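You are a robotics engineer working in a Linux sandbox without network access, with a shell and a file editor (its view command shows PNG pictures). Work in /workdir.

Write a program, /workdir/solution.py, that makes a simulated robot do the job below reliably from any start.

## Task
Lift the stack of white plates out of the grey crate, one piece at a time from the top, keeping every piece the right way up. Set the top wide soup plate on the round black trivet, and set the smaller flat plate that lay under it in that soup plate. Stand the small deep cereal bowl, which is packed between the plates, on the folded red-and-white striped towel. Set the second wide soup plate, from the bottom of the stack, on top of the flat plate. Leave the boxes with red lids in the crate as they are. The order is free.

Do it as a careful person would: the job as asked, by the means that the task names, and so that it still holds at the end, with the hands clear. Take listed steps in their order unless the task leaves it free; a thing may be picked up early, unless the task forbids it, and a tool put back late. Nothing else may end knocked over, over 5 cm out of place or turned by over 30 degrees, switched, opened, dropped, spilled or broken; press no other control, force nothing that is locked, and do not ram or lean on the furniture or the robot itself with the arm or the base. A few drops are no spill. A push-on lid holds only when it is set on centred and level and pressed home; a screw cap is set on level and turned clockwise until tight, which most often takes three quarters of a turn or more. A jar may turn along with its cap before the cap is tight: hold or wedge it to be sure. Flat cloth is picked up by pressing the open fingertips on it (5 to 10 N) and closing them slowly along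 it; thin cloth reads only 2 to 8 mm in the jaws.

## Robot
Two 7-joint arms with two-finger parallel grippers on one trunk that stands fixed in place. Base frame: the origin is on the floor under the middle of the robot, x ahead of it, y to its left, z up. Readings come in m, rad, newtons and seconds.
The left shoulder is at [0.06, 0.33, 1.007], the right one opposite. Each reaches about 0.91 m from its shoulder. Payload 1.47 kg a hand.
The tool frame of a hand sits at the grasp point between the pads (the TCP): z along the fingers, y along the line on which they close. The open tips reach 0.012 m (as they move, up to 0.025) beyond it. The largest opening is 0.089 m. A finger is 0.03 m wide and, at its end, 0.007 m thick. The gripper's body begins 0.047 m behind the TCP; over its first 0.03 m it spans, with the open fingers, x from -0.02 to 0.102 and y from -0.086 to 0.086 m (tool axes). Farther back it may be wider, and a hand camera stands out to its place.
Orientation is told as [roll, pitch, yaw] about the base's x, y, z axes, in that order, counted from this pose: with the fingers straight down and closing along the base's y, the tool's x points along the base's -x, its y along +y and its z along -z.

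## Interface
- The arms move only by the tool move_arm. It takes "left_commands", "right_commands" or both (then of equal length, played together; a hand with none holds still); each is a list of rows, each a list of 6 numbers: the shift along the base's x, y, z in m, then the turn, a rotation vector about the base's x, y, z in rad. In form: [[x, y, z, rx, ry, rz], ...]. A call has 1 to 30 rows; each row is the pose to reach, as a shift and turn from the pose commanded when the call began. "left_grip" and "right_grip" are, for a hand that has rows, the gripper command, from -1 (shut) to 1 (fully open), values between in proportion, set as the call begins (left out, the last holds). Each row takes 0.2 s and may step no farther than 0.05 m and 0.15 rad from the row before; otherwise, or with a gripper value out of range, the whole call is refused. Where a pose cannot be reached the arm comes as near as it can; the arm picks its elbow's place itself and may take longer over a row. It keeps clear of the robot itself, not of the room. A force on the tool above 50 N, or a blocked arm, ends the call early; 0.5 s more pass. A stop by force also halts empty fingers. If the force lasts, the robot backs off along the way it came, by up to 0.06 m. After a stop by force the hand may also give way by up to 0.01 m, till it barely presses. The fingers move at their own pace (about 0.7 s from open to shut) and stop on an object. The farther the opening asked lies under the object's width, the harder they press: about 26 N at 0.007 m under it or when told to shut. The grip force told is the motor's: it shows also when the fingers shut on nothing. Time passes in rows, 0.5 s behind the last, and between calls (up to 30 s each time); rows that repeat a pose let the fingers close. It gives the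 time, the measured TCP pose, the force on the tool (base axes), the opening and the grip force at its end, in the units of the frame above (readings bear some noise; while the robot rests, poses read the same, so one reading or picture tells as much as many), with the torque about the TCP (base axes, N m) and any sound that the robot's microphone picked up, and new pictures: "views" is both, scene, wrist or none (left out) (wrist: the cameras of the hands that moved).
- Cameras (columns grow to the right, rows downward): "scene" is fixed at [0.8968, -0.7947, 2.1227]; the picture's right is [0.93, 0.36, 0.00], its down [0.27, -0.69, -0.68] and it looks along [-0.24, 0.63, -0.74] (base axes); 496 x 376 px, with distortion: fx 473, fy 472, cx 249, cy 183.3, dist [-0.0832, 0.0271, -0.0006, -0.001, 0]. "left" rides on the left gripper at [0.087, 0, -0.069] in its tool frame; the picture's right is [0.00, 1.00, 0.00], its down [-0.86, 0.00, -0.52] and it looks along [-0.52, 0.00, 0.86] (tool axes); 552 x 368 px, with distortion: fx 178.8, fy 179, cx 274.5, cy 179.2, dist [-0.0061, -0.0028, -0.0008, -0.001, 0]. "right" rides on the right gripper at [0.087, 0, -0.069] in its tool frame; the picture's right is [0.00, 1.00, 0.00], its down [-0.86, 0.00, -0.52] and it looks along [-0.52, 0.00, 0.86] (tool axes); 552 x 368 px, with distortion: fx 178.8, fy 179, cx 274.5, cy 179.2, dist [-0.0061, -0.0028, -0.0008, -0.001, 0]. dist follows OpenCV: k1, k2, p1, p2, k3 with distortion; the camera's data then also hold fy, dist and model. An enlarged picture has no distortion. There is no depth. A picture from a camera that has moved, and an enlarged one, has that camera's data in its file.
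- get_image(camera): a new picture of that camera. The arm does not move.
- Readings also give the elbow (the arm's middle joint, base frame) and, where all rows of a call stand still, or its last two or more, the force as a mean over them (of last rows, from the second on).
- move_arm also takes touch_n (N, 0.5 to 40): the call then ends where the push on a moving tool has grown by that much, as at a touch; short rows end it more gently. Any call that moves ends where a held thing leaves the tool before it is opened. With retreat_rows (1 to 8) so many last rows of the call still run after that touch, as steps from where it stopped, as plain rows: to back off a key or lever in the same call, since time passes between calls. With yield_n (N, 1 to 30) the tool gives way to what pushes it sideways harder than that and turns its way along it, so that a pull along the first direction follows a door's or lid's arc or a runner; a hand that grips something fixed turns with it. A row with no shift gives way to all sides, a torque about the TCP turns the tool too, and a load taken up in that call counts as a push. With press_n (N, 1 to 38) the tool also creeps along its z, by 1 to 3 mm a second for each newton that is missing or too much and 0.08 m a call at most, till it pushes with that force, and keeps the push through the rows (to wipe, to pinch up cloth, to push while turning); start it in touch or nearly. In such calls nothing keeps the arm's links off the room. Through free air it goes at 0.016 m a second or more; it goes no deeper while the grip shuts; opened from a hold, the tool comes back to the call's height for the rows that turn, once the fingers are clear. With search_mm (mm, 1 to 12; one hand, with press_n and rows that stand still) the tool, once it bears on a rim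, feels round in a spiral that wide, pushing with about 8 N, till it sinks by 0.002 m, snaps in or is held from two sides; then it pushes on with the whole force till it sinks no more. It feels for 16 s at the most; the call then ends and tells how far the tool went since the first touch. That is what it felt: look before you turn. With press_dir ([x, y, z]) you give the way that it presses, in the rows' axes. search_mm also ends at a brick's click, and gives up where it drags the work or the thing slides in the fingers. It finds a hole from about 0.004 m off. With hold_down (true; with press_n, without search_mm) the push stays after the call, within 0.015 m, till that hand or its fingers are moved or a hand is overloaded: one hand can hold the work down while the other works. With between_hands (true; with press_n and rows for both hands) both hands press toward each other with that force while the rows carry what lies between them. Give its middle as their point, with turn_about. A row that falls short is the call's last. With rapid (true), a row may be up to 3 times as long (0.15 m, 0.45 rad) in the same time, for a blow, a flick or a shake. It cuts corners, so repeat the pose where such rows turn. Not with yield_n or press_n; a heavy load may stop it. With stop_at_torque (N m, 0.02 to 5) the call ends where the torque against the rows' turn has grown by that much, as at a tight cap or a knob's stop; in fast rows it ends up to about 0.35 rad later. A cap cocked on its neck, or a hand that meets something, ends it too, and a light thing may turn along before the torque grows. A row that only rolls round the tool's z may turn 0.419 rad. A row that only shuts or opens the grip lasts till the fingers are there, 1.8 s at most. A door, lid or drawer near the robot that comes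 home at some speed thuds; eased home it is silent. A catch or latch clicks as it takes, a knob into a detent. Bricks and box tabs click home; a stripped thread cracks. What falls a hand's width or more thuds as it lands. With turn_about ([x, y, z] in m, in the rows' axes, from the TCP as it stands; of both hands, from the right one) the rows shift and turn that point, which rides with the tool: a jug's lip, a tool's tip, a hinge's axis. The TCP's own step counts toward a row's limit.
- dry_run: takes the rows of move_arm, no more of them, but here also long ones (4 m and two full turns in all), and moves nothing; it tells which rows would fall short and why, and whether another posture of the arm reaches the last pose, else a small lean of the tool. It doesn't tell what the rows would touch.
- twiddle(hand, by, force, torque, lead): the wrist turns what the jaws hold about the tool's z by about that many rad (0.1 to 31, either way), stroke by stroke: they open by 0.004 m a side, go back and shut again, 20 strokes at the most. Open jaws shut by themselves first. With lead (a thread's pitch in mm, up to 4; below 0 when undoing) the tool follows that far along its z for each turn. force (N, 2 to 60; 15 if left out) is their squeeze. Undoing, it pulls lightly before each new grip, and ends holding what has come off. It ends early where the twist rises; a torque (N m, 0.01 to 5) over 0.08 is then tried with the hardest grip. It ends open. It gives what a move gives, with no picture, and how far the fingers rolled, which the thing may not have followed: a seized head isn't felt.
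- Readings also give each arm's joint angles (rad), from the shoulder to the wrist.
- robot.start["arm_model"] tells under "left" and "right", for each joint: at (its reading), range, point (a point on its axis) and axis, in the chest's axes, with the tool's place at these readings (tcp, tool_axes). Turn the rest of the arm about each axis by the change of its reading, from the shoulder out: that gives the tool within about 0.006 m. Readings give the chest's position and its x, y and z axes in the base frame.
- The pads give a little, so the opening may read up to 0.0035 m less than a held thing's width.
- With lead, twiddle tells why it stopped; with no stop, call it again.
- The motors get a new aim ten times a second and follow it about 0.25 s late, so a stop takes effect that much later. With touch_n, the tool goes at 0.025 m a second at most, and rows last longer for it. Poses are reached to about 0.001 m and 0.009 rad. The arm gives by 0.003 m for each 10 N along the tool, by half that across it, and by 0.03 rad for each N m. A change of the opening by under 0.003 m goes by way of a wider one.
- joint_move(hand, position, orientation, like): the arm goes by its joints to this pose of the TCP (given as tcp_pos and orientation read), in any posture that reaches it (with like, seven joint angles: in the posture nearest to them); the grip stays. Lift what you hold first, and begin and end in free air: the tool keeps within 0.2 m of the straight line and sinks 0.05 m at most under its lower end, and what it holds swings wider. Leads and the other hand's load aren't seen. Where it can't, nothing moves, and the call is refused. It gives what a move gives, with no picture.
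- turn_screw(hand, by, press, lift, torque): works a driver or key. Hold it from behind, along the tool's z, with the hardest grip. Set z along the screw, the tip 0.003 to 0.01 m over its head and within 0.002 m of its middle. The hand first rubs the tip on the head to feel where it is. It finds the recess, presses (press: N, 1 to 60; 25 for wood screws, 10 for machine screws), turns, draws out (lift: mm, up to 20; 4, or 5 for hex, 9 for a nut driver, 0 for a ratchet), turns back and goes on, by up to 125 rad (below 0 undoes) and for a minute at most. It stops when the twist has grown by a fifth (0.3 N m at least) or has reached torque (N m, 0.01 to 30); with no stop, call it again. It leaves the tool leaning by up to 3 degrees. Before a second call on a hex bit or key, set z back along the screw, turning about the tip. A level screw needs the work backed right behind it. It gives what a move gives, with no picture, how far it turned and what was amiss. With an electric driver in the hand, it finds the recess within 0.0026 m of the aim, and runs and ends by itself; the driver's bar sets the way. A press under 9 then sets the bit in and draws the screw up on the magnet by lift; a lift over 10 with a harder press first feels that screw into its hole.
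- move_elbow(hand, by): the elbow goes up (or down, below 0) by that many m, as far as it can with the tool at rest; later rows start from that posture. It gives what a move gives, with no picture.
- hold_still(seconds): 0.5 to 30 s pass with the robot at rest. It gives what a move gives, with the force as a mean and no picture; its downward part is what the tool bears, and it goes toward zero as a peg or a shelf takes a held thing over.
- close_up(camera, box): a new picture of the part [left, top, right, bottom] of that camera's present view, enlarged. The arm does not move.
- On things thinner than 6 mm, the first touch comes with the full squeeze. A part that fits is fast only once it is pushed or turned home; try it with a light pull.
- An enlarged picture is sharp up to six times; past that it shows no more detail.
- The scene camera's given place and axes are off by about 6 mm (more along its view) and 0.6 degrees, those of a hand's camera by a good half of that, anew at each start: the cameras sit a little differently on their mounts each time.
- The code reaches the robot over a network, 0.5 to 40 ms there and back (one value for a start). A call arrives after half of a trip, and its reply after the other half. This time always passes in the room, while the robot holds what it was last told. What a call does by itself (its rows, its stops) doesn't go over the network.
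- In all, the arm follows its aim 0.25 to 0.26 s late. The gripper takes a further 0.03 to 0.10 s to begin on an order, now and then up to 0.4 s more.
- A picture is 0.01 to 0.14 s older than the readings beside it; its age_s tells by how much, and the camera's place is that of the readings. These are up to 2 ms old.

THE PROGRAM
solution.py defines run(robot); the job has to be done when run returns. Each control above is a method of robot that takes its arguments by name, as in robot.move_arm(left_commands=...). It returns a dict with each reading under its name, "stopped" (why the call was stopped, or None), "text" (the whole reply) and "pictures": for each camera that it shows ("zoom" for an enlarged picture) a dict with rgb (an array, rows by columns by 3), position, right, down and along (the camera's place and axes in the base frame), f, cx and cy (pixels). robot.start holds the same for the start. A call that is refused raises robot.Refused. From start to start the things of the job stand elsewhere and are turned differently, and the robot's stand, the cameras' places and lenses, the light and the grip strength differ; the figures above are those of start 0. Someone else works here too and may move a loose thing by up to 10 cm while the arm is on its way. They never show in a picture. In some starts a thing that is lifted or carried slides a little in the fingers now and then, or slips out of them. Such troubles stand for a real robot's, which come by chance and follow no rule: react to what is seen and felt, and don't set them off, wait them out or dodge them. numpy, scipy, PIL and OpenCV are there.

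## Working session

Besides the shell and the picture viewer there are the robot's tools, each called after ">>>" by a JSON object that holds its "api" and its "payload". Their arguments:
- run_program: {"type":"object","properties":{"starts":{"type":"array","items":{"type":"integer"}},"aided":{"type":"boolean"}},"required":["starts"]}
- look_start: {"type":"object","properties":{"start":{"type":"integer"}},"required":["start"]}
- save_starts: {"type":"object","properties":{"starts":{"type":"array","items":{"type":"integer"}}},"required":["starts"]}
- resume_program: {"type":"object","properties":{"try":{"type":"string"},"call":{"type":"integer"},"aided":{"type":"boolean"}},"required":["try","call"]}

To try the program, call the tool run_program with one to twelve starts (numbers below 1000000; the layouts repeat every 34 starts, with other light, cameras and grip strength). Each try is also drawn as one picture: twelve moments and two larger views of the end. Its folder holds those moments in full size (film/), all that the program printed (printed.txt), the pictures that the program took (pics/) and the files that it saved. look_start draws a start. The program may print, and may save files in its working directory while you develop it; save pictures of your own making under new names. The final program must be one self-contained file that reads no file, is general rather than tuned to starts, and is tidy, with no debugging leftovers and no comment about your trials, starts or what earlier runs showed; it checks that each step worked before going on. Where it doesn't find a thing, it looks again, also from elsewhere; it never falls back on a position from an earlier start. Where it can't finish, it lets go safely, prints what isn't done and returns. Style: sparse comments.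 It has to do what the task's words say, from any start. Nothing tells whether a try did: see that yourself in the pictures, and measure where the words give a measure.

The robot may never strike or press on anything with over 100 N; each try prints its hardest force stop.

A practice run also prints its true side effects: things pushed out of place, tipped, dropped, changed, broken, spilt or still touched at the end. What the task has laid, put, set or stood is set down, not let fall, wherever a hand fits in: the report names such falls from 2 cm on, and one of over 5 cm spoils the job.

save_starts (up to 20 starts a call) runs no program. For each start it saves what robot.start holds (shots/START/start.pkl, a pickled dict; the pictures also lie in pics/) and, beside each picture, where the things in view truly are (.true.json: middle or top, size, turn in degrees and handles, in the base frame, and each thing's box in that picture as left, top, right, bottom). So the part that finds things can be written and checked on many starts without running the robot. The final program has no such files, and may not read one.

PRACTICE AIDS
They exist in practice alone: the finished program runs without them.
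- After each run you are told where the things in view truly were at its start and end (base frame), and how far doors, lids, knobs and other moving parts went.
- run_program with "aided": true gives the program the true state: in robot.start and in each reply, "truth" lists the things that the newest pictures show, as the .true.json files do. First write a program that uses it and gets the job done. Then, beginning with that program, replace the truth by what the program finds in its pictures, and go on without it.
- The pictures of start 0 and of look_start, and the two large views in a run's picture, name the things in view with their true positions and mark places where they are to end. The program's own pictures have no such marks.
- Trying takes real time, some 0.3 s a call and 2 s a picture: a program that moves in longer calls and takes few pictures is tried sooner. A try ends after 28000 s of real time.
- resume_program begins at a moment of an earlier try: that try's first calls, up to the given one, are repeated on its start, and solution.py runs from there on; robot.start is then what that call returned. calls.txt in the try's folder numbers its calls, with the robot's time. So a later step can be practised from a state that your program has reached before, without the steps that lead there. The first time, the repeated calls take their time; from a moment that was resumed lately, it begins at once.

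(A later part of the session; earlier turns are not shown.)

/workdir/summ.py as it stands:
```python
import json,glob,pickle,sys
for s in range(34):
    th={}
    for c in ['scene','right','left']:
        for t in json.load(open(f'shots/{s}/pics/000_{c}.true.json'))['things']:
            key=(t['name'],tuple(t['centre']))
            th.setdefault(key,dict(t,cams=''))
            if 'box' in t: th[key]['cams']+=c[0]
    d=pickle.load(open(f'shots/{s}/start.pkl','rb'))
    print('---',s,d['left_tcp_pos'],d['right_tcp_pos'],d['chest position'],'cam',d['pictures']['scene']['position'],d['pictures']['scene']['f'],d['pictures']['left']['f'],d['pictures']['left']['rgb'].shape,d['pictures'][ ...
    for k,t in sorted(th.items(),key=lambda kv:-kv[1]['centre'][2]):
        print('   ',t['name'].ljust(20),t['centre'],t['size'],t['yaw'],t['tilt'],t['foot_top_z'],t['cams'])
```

```bash
cd /workdir; mkdir -p view; cat > mont.py <<'E'
import pickle,numpy as np,cv2
from PIL import Image
def load(s): return pickle.load(open(f'shots/{s}/start.pkl','rb'))
for k in range(3):
    ims=[]
    for s in range(12*k,12*k+12):
        if s<34:
            im=load(s)['pictures']['scene']['rgb'].copy()
            cv2.putText(im,str(s),(5,20),0,0.7,(255,255,0),2)
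        else: im=np.zeros((376,496,3),np.uint8)
        ims.append(im)
    Image.fromarray(np.vstack([np.hstack(ims[i*4:i*4+4]) for i in range(3)])).save(f'view/scene{k}.png')
E
python3 mont.py
```

```text
(no output)
```

View /workdir/view/scene0.png

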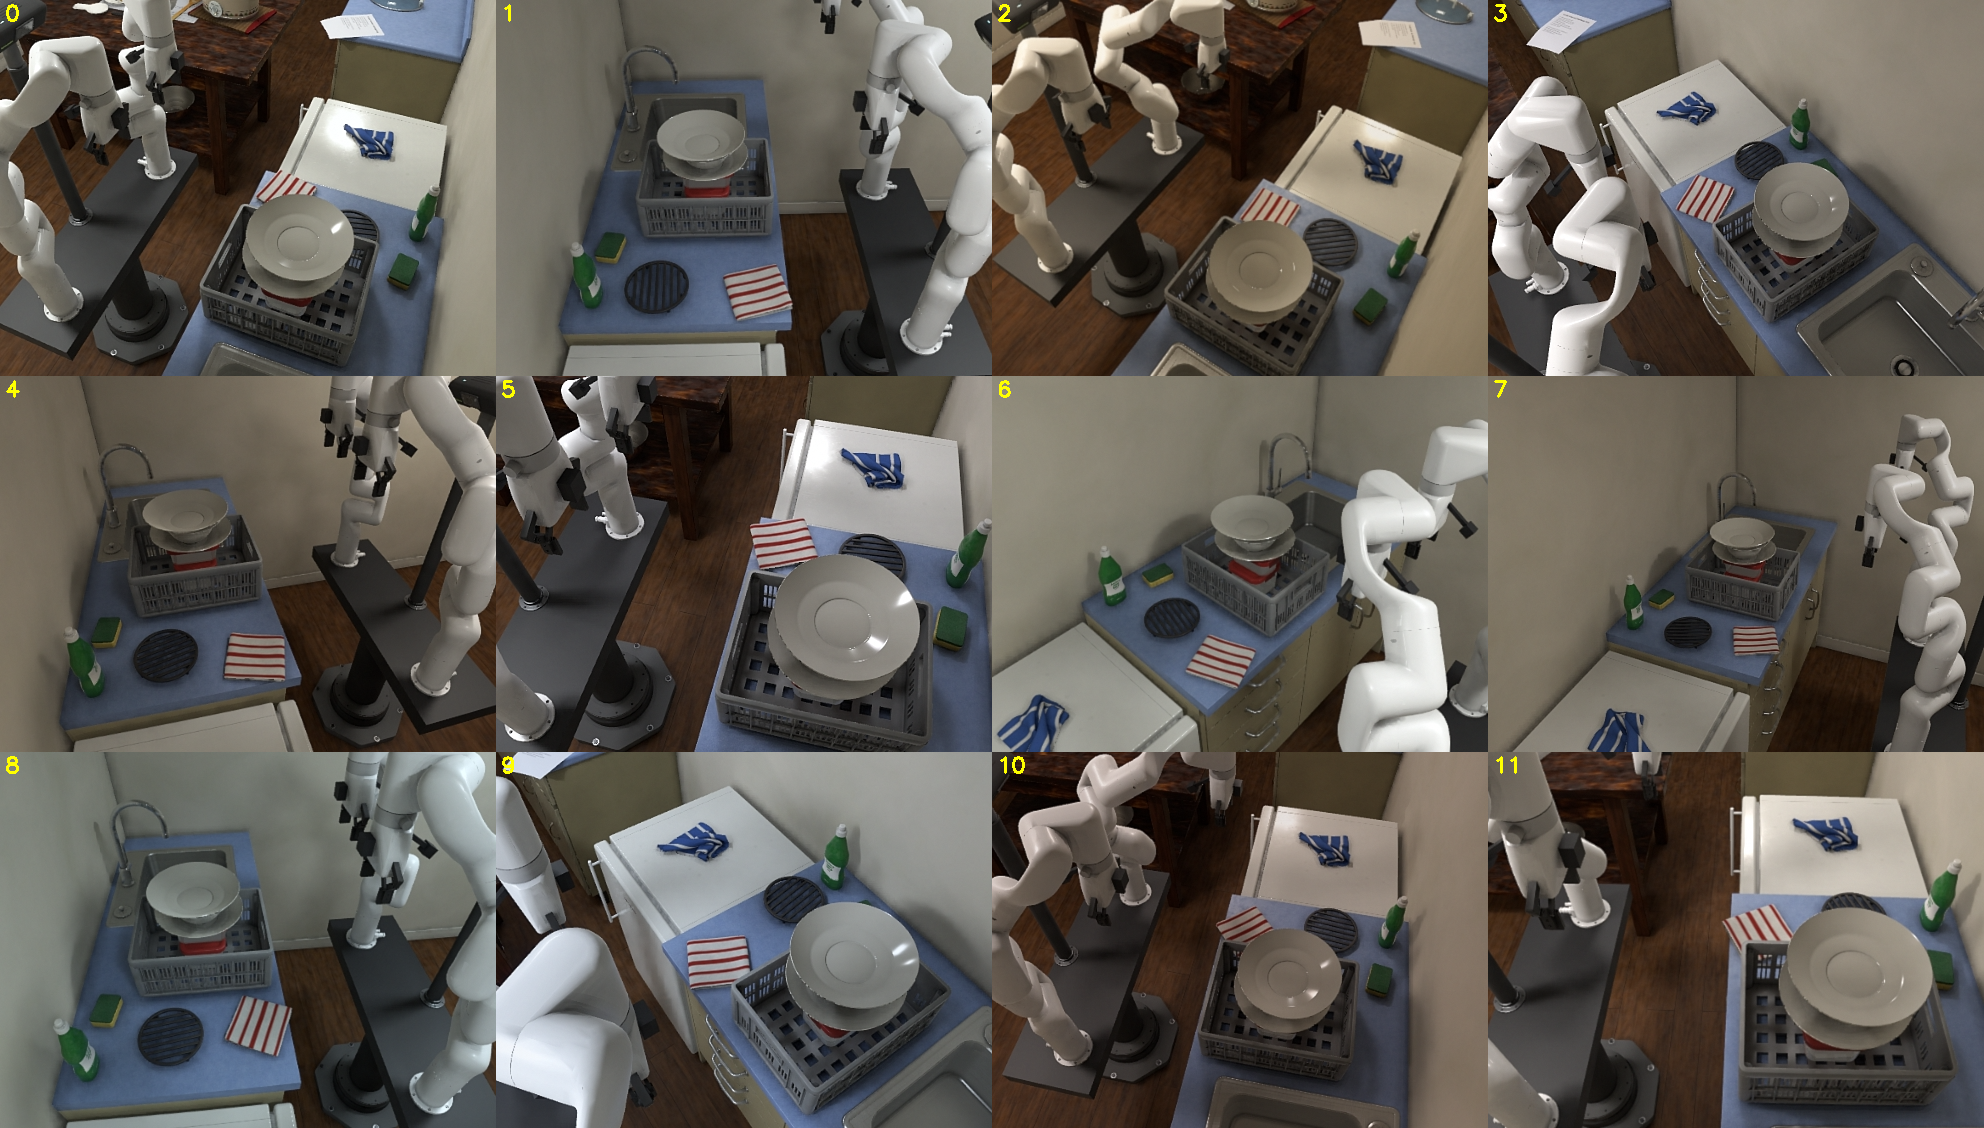

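```bash
cd /workdir; cat > solution.py <<'E'
import numpy as np, pickle, os, time
from scipy.spatial.transform import Rotation as Rot
R0=np.diag([-1.,1,-1])
def pose(r,h): return np.array(r[h+'_tcp_pos']), Rot.from_euler('xyz',r[h+'_orientation']).as_matrix()@R0
def rpy(R): return list(Rot.from_matrix(R@R0).as_euler('xyz'))
def frame(head,down,roll):
    z=np.array([np.cos(head)*np.cos(down),np.sin(head)*np.cos(down),-np.sin(down)])
    y=np.array([np.sin(head),-np.cos(head),0]); x=np.cross(y,z)
    return np.column_stack([x,y,z])@Rot.from_rotvec([0,0,roll]).as_matrix()
def run(robot):
    print(os.getcwd(), os.listdir('.'), os.path.exists('/workdir/summ.py'))
    print([a for a in dir(robot) if not a.startswith('__')])
    print(robot.start.keys()); print(robot.start.get('truth'))
    log=[]
    r=robot.start
    c=np.array([0.7,-0.08,1.16])
    def go(h,p,R):
        r=robot.joint_move(hand=h,position=list(map(float,p)),orientation=list(map(float,rpy(R))))
        print(r['text']); return r
    def shot(cam,boxes=()):
        t=time.time()
        r=robot.get_image(camera=cam); log.append(r)
        for b in boxes:
            r=robot.close_up(camera=cam,box=b); log.append(r)
            print({k:(v.shape if k=='rgb' else v) for k,v in r['pictures']['zoom'].items()})
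        print(r['text'],r.keys(),time.time()-t)
    shot('scene',[[140,95,280,200]])
    head=-0.55
    u=np.array([np.cos(head),np.sin(head),0])
    for dist,z,down in [(0.24,1.17,0.0),(0.24,1.11,0.0),(0.24,1.22,0.0)]:
        R=frame(head,down,np.pi/2)
        p=c-dist*u; p[2]=z
        go('left',p,R)
        shot('left',[[186,20,366,200],[216,60,336,140]])
    R=frame(head,0.6,0)
    go('left',c-0.2*u+[0,0,0.16],R)
    shot('left',[[156,20,396,180]])
    R=frame(-0.2,0.7,0)
    go('left',[0.55,0.2,1.15],R)
    shot('left',[[156,20,396,180]])
    shot('scene')
    print(robot.dry_run(left_commands=[[0.6,0,0,0,0,0]]))
    pickle.dump(log,open('log.pkl','wb'))
E
```

```text
(no output)
```

>>> {"api": "run_program", "payload": {"starts": [1], "aided": true}}

```text
start 1: the program ran to its end; ended at 12 s after 22 calls; force stops 0; side effects: none; picture: runs/003_start1/film.png
truly, at the start (base frame, m): striped soup bowl middle [0.709, -0.075, 1.188], turned 0.0 degrees; trivet middle [0.836, 0.253, 0.919], turned -86.0 degrees; side plate middle [0.7, -0.08, 1.168], turned 0.0 degrees; cereal bowl middle [0.7, -0.08, 1.129], turned 0.0 degrees; folded tea towel middle [0.555, 0.272, 0.918], turned -76.0 degrees; striped soup bowl middle [0.7, -0.08, 1.113], turned 0.0 degrees
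truly, at the end (base frame, m): striped soup bowl middle [0.711, -0.075, 1.188], turned 0.0 degrees; trivet middle [0.836, 0.253, 0.919], turned -86.0 degrees; side plate middle [0.702, -0.08, 1.168], turned 0.0 degrees; cereal bowl middle [0.702, -0.08, 1.129], turned 0.0 degrees; folded tea towel middle [0.555, 0.272, 0.918], turned -76.0 degrees; striped soup bowl middle [0.702, -0.08, 1.113], turned 0.0 degrees; oblong box lid middle [0.702, -0.08, 1.081], turned 0.0 degrees; food box middle [0.702, -0.08, 1.052], turned 0.0 degrees; square box lid middle [0.702, -0.08, 1.013], turned 0.0 degrees; plastic crate middle [0.702, -0.08, 0.995], turned 0.0 degrees; soup box middle [0.702, -0.08, 0.968], turned 0.0 degrees; top sink unit drawer middle [0.715, 0.089, 0.779], slid to 0.0 (shut 0.0, open 0.475)
truly, parts that move: top sink unit drawer slides from 0 (shut) to 475 (open) mm: 0 at the start, 0 to 0 on the way, 0 at the end
4 , -0.9458]), 'f': 406.7, 'cx': 271.6, 'cy': 368.0, 'age_s': 0.048, 'rgb': (372, 552, 3)}
2.27 times; it has an f, cx and cy of its own dict_keys(['stopped', 'text', '2.27 times; it has an f, cx and cy of its own', 'truth', 'pictures']) 1.636535406112671
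taken dict_keys(['stopped', 'text', 'taken', 'truth', 'pictures']) 0.5917460918426514
{'stopped': None, 'text': 'left hand would fall short: row 1 (row 1: the arm is stretched; short by 0.261 m and 0.0 rad; no clear posture reaches the last pose from here)', 'left hand would fall short': 'row 1 (row 1: the arm is stretched; short by 0.261 m and 0.0 rad; no clear posture reaches the last pose from here)', 'truth': [{'name': 'striped soup bowl', 'centre': [0.711, -0.075, 1.188], 'size': [0.256, 0.256, 0.048], 'yaw': 0.0, 'tilt': 0, 'foot_top_z': [1.164, 1.212]}, {'name': 'trivet', 'centre': [0.836, 0.253, 0.919], 'size': [0.18, 0.18, 0.018], 'yaw': -86.0, 'tilt': 0, 'foot_top_z': [0.91, 0.928]}, {'name': 'side plate', 'centre': [0.702, -0.08, 1.168], 'size': [0.2, 0.197, 0.02], 'yaw': 0.0, 'tilt': 0, 'foot_top_z': [1.158, 1.178]}, {'name': 'cereal bowl', 'centre': [0.702, -0.08, 1.129], 'size': [0.15, 0.148, 0.068], 'yaw': 0.0, 'tilt': 0, 'foot_top_z': [1.095, 1.163]}, {'name': 'folded tea towel', 'centre': [0.555, 0.272, 0.918], 'size': [0.158, 0.164, 0.017], 'yaw': -76.0, 'tilt': 0, 'foot_top_z': [0.91, 0.927]}, {'name': 'striped soup bowl', 'centre': [0.702, -0.08, 1.113], 'size': [0.256, 0.256, 0.048], 'yaw': 0.0, 'tilt': 0, 'foot_top_z': [1.089, 1.138]}, {'name': 'oblong box lid', 'centre': [0.702, -0.08, 1.081], 'size': [0.17, 0.098, 0.017], 'yaw': 0.0, 'tilt': 0, 'foot_top_z': [1.072, 1.089]}, {'name': 'food box', 'centre': [0.702, -0.08, 1.052], 'size': [0.162, 0.09, 0.061], 'yaw': 0.0, 'tilt': 0, 'foot_top_z': [1.021, 1.082]}, {'name': 'square box lid', 'centre': [0.702, -0.08, 1.013], 'size': [0.14, 0.14, 0.017], 'yaw': 0.0, 'tilt': 0, 'foot_top_z': [1.005, 1.022]}, {'name': 'plastic crate', 'centre': [0.702, -0.08, 0.995], 'size': [0.4, 0.3, 0.17], 'yaw': 0.0, 'tilt':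 0, 'foot_top_z': [0.91, 1.08], 'handles': [[0.507, -0.078, 1.065], [0.897, -0.081, 1.065]]}, {'name': 'soup box', 'centre': [0.702, -0.08, 0.968], 'size': [0.132, 0.132, 0.093], 'yaw': 0.0, 'tilt': 0, 'foot_top_z': [0.922, 1.015]}, {'name': 'top sink unit drawer', 'centre': [0.715, 0.089, 0.779], 'handles': [[0.468, 0.089, 0.796]], 'moves': 'slides', 'axis': [-1.0, 0.0, 0.0], 'now': 0.0, 'shut_open': [0.0, 0.475]}], 'pictures': {}}
```

```bash
cd /workdir; ls runs/003_start1 runs/003_start1/pics runs/003_start1/film; cut -c1-400 runs/003_start1/printed.txt | head -60; cat runs/003_start1/calls.txt | cut -c1-200
```

```text
runs/003_start1:
calls.txt
film
film.png
log.pkl
pics
printed.txt
solution.py

runs/003_start1/film:
00_0s.png
01_0s.png
02_0s.png
03_0s.png
04_6s.png
05_6s.png
06_12s.png
07_12s.png
08_12s.png
09_12s.png
10_12s.png
11_12s.png

runs/003_start1/pics:
000_left.json
000_left.png
000_right.json
000_right.png
000_scene.json
000_scene.png
001_scene.json
001_scene.png
002_zoom.json
002_zoom.png
004_left.json
004_left.png
005_zoom.json
005_zoom.png
006_zoom.json
006_zoom.png
009_left.json
009_left.png
010_zoom.json
010_zoom.png
011_zoom.json
011_zoom.png
013_left.json
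013_left.png
014_zoom.json
014_zoom.png
015_zoom.json
015_zoom.png
017_left.json
017_left.png
018_zoom.json
018_zoom.png
021_left.json
021_left.png
022_zoom.json
022_zoom.png
023_scene.json
023_scene.png
/workdir/runs/003_start1 ['.link', 'solution.py', 'printed.txt', 'pics'] True
['Refused', '_answer', '_n', 'start']
dict_keys(['stopped', 'text', 'clock', 'left_tcp_pos', 'left_orientation', 'left_wrist_force', 'left_torque', 'left_gripper_width', 'left_finger_force', 'left_joint angles', 'left_elbow', 'right_tcp_pos', 'right_orientation', 'right_wrist_force', 'right_torque', 'right_gripper_width', 'right_finger_force', 'right_joint angles', 'right_elbow', 'chest position', 'chest axes', 'truth', 'pictures', 'a
[{'name': 'striped soup bowl', 'centre': [0.709, -0.075, 1.188], 'size': [0.256, 0.256, 0.048], 'yaw': 0.0, 'tilt': 0, 'foot_top_z': [1.164, 1.212]}, {'name': 'trivet', 'centre': [0.836, 0.253, 0.919], 'size': [0.18, 0.18, 0.018], 'yaw': -86.0, 'tilt': 0, 'foot_top_z': [0.91, 0.928]}, {'name': 'side plate', 'centre': [0.7, -0.08, 1.168], 'size': [0.2, 0.197, 0.02], 'yaw': 0.0, 'tilt': 0, 'foot_top
{'position': array([0.6163, 1.0535, 2.0062]), 'right': array([-0.9996,  0.0293,  0.    ]), 'down': array([ 0.0194,  0.6628, -0.7486]), 'along': array([-0.0219, -0.7482, -0.6631]), 'f': 1666.0, 'cx': 386.2, 'cy': 314.7, 'age_s': 0.03, 'rgb': (375, 496, 3)}
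3.52 times; it has an f, cx and cy of its own dict_keys(['stopped', 'text', '3.52 times; it has an f, cx and cy of its own', 'truth', 'pictures']) 1.3663861751556396
clock: 4.7
left_tcp_pos: [0.4951, 0.0452, 1.1695]
left_orientation: [-1.573, 0.002, 1.021]
left_wrist_force: [-0.6, 0.6, -1.1]
left_torque: [0.01, 0.01, 0.01]
left_gripper_width: 0.0888
left_finger_force: 0.1
left_joint angles: [1.728, -0.902, -0.986, 2.463, -2.599, 0.644, 0.361]
left_elbow: [0.1352, 0.5294, 1.2088]
right_tcp_pos: [0.2804, -0.5241, 1.3497]
right_orientation: [0.0, 0.0, 0.0]
right_wrist_force: [0.3, 0.9, 0.4]
right_torque: [-0.03, 0.04, 0.02]
right_gripper_width: 0.0888
right_finger_force: 0.1
right_joint angles: [-0.824, -0.098, 0.084, 0.902, 0.01, 2.335, 2.409]
right_elbow: [0.0778, -0.3448, 1.3039]
chest position: [0.0002, 0.0001, 1.007]
chest axes: [[1.0, 0.0, 0.0], [0.0, 1.0, 0.0], [0.0, 0.0, 1.0]]
{'position': array([0.3922, 0.0074, 1.1702]), 'right': array([ 4.0e-04, -1.3e-03, -1.0e+00]), 'down': array([ 0.0059,  1.    , -0.0014]), 'along': array([ 1.0e+00, -5.9e-03,  4.0e-04]), 'f': 367.3, 'cx': 272.1, 'cy': 329.3, 'age_s': 0.046, 'rgb': (372, 552, 3)}
{'position': array([0.3922, 0.0075, 1.1703]), 'right': array([ 5.0e-04, -1.5e-03, -1.0e+00]), 'down': array([ 0.0058,  1.    , -0.0015]), 'along': array([ 1.0e+00, -5.8e-03,  5.0e-04]), 'f': 819.7, 'cx': 268.2, 'cy': 549.7, 'age_s': 0.032, 'rgb': (372, 552, 3)}
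4.58 times; it has an f, cx and cy of its own dict_keys(['stopped', 'text', '4.58 times; it has an f, cx and cy of its own', 'truth', 'pictures']) 1.7992098331451416
clock: 5.7
left_tcp_pos: [0.495, 0.0451, 1.1138]
left_orientation: [-1.58, 0.0, 1.019]
left_wrist_force: [-1.3, -1.4, 7.0]
left_torque: [0.07, -0.02, 0.02]
left_gripper_width: 0.0865
left_finger_force: 0.1
left_joint angles: [1.759, -0.892, -1.094, 2.552, -2.798, 0.73, 0.52]
left_elbow: [0.1452, 0.5309, 1.2094]
right_tcp_pos: [0.2802, -0.5243, 1.3497]
right_orientation: [0.0, 0.0, 0.0]
right_wrist_force: [-0.5, 0.4, 0.3]
right_torque: [0.02, -0.01, 0.0]
right_gripper_width: 0.0888
right_finger_force: 0.1
right_joint angles: [-0.824, -0.098, 0.084, 0.904, 0.01, 2.335, 2.409]
right_elbow: [0.0778, -0.3448, 1.3039]
chest position: [0.0001, -0.0, 1.007]
chest axes: [[1.0, 0.0, 0.0001], [0.0, 1.0, 0.0001], [-0.0001, -0.0001, 1.0]]
{'position': array([0.3919, 0.0072, 1.1136]), 'right': array([ 0.0069, -0.0046, -1.    ]), 'down': array([ 0.0074,  1.    , -0.0046]), 'along': array([ 0.9999, -0.0074,  0.0068]), 'f': 367.3, 'cx': 272.1, 'cy': 329.3, 'age_s': 0.024, 'rgb': (372, 552, 3)}
{'position': array([0.3919, 0.0072, 1.1136]), 'right': array([ 0.0068, -0.0046, -1.    ]), 'down': array([ 0.0074,  1.    , -0.0047]), 'along': array([ 0.9999, -0.0074,  0.0068]), 'f': 819.7, 'cx': 268.2, 'cy': 549.7, 'age_s': 0.044, 'rgb': (372, 552, 3)}
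4.58 times; it has an f, cx and cy of its own dict_keys(['stopped', 'text', '4.58 times; it has an f, cx and cy of its own', 'truth', 'pictures']) 2.568491220474243
clock: 6.9
left_tcp_pos: [0.4952, 0.0449, 1.219]
left_orientation: [-1.567, 0.0, 1.023]
left_wrist_force: [1.0, 0.3, 1.2]
left_torque: [0.0, 0.01, 0.03]
left_gripper_width: 0.0888
left_finger_force: 0.1
left_joint angles: [1.422, -0.651, -0.738, 2.316, -2.524, 0.4, 0.56]
left_elbow: [0.0717, 0.4811, 1.2659]
right_tcp_pos: [0.2804, -0.5242, 1.3497]
1 0.0 s get_image
2 0.1 s close_up
3 4.7 s joint_move
4 4.7 s get_image
5 4.7 s close_up
6 4.8 s close_up
7 5.7 s joint_move
8 5.7 s get_image
9 5.7 s close_up
10 5.7 s close_up
11 6.9 s joint_move
12 6.9 s get_image
13 6.9 s close_up
14 6.9 s close_up
15 10.3 s joint_move
16 10.3 s get_image
17 10.3 s close_up
18 11.8 s joint_move
19 11.8 s get_image
20 11.8 s close_up
21 11.9 s get_image
22 11.9 s dry_run
```

View /workdir/runs/003_start1/film.png

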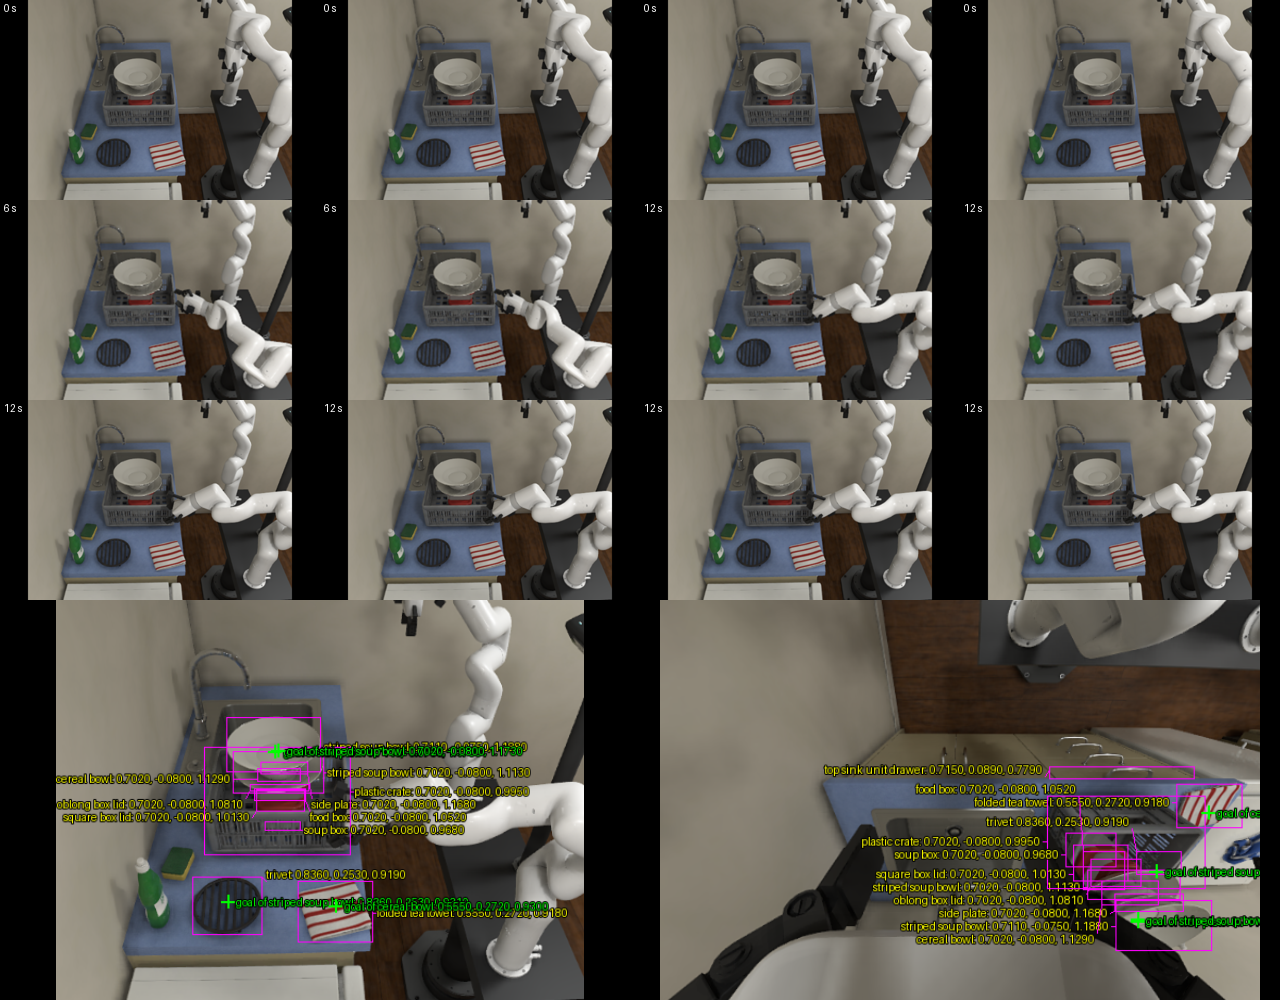

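```bash
cd /workdir; python3 -c "
from PIL import Image; import numpy as np
d='runs/003_start1/pics/'
ims=[np.array(Image.open(d+n+'.png').convert('RGB')) for n in ['004_left','005_zoom','009_left','010_zoom','013_left','014_zoom']]
ims=[np.rot90(i[:368],-1) for i in ims]
Image.fromarray(np.vstack([np.hstack(ims[0::2]),np.hstack(ims[1::2])])).resize((1656,1656),Image.LANCZOS).save('view/a.png')
"
```

```text
(no output)
```

View /workdir/view/a.png

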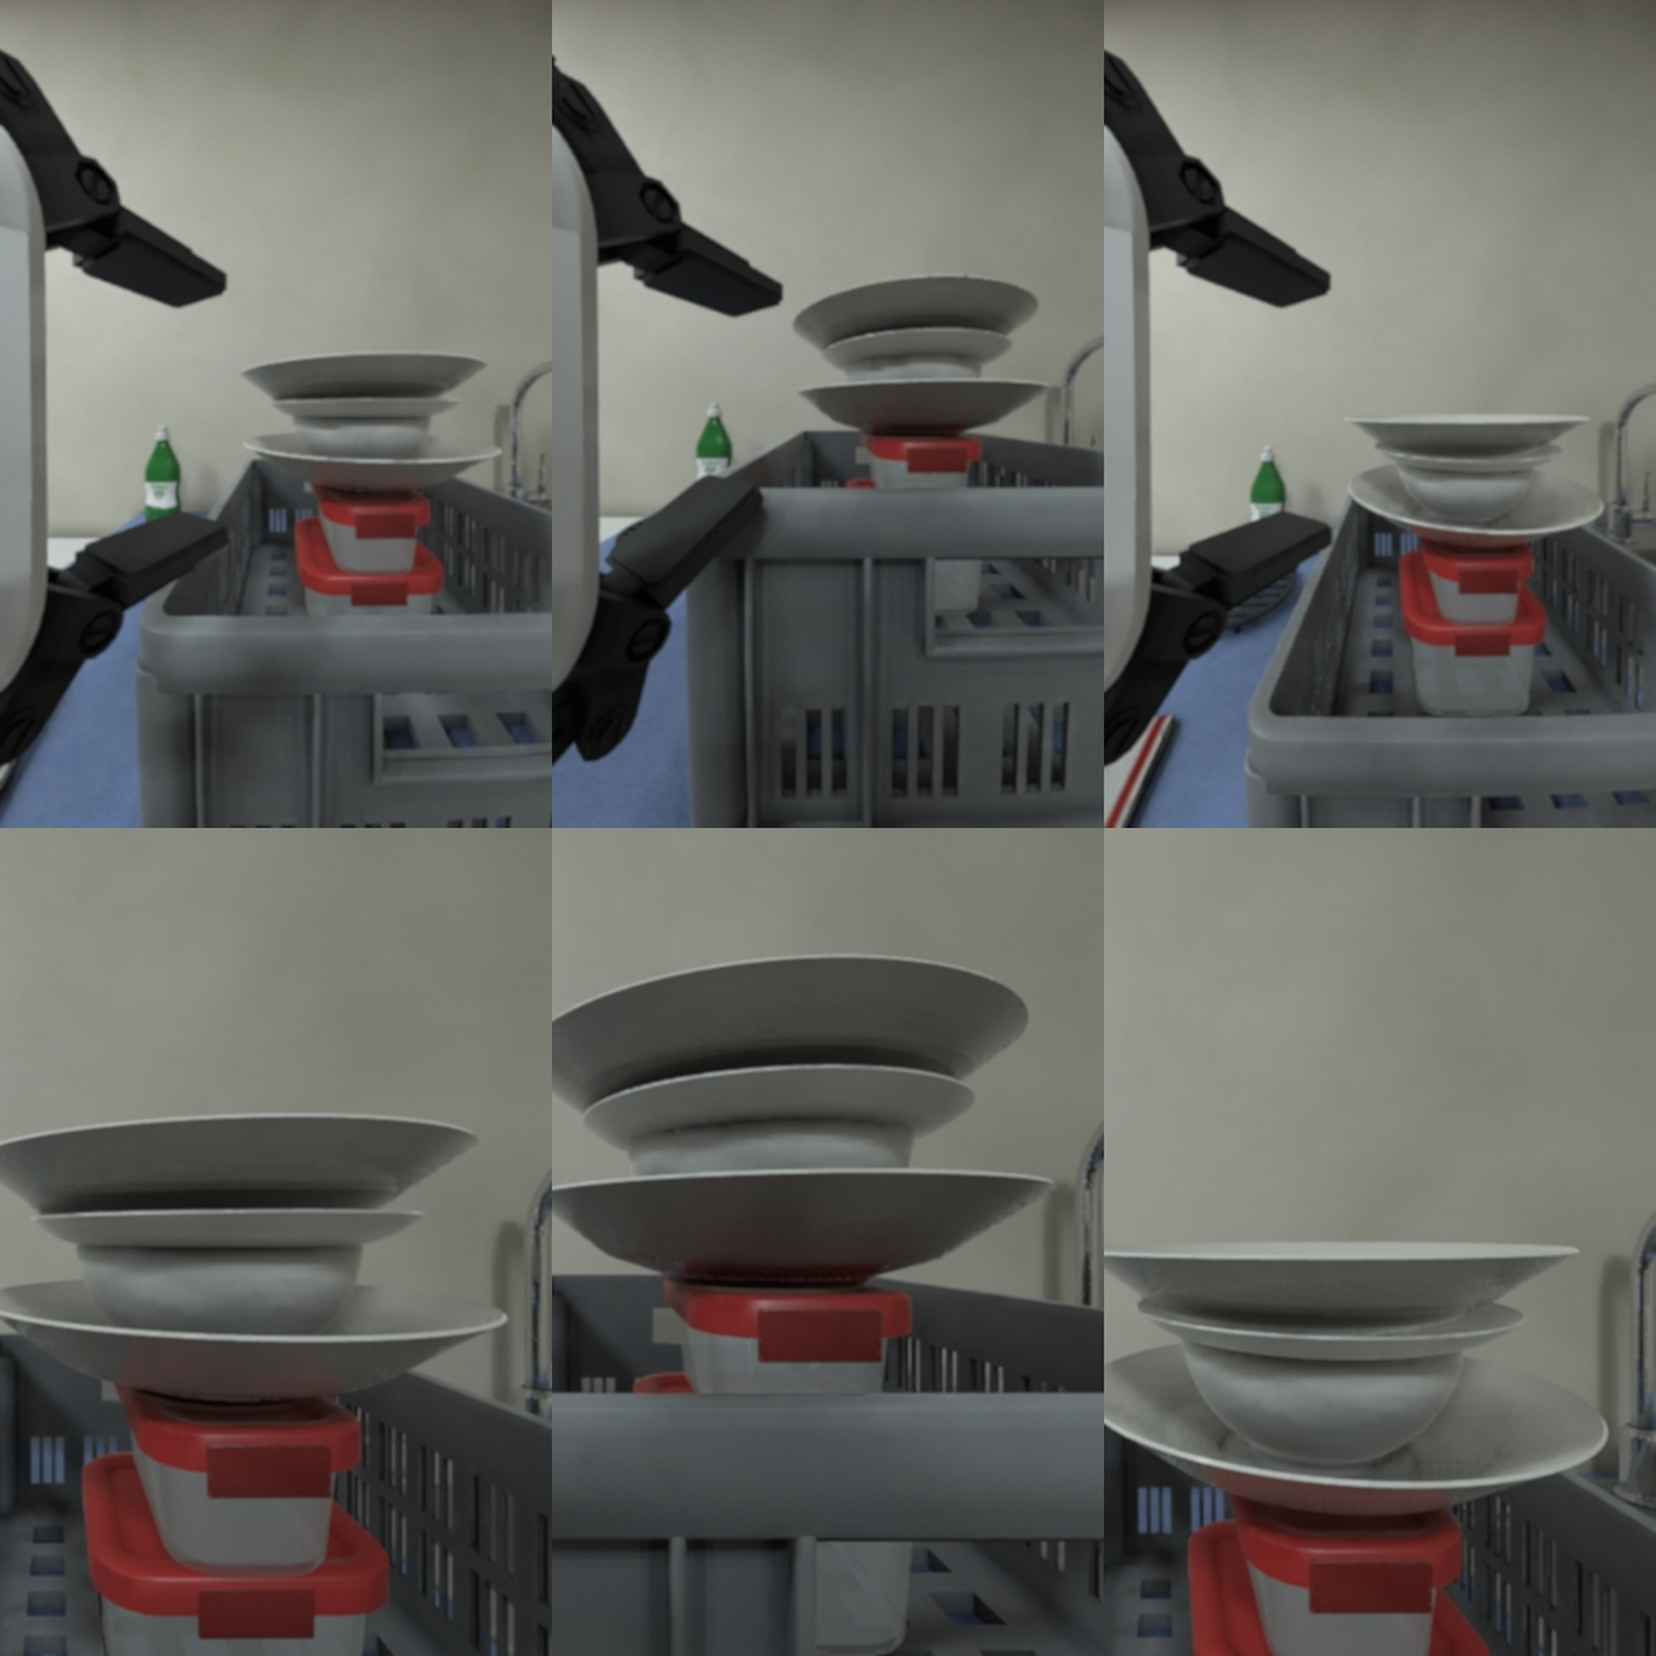

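```bash
cd /workdir; cat > lib0.py <<'E'
import numpy as np, cv2, pickle
from PIL import Image
def project(pic,P):
    d=np.asarray(P,float)-pic['position']
    z=d@pic['along']; x=d@pic['right']/z; y=d@pic['down']/z
    if 'dist' in pic:
        k1,k2,p1,p2,k3=pic['dist']; r2=x*x+y*y; k=1+r2*(k1+r2*(k2+r2*k3))
        x,y=x*k+2*p1*x*y+p2*(r2+2*x*x), y*k+p1*(r2+2*y*y)+2*p2*x*y
    return np.stack([pic['cx']+pic['f']*x,pic['cy']+pic.get('fy',pic['f'])*y],-1)
def sample(pic,P):
    uv=project(pic,P).astype(np.float32)
    return cv2.remap(pic['rgb'],uv[...,0],uv[...,1],cv2.INTER_CUBIC)
E
python3 - <<'E'
from lib0 import *
log=pickle.load(open('runs/003_start1/log.pkl','rb'))
pics=[list(r['pictures'].values())[0] for r in log]
out=[]
for i,c in [(3,(0.7,-0.08)),(6,(0.702,-0.08)),(9,(0.702,-0.08))]:
    p=pics[i]; v=np.array(c)-p['position'][:2]; v/=np.linalg.norm(v); s=np.array([v[1],-v[0]])
    a,z=np.meshgrid(np.arange(-0.15,0.15,0.0002),np.arange(1.23,1.08,-0.0002))
    P=np.dstack([c[0]+a*s[0],c[1]+a*s[1],z])
    im=np.clip(sample(p,P)*1.5,0,255).astype(np.uint8)
    for k in range(0,1500,50): im[::5,k]=(255,255,0)
    for k in range(0,750,50): im[k,::5]=(255,255,0); cv2.putText(im,'%.2f'%(1.23-k*0.0002),(0,k),0,0.5,(255,0,0))
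    out.append(im)
Image.fromarray(np.vstack(out[:2])).save('view/a.png')
Image.fromarray(np.vstack([np.hstack([pics[11]['rgb'],pics[12]['rgb'][:368]]),np.hstack([pics[13]['rgb'],pics[14]['rgb'][:368]])])).save('view/b.png')
E
```

```text
(no output)
```

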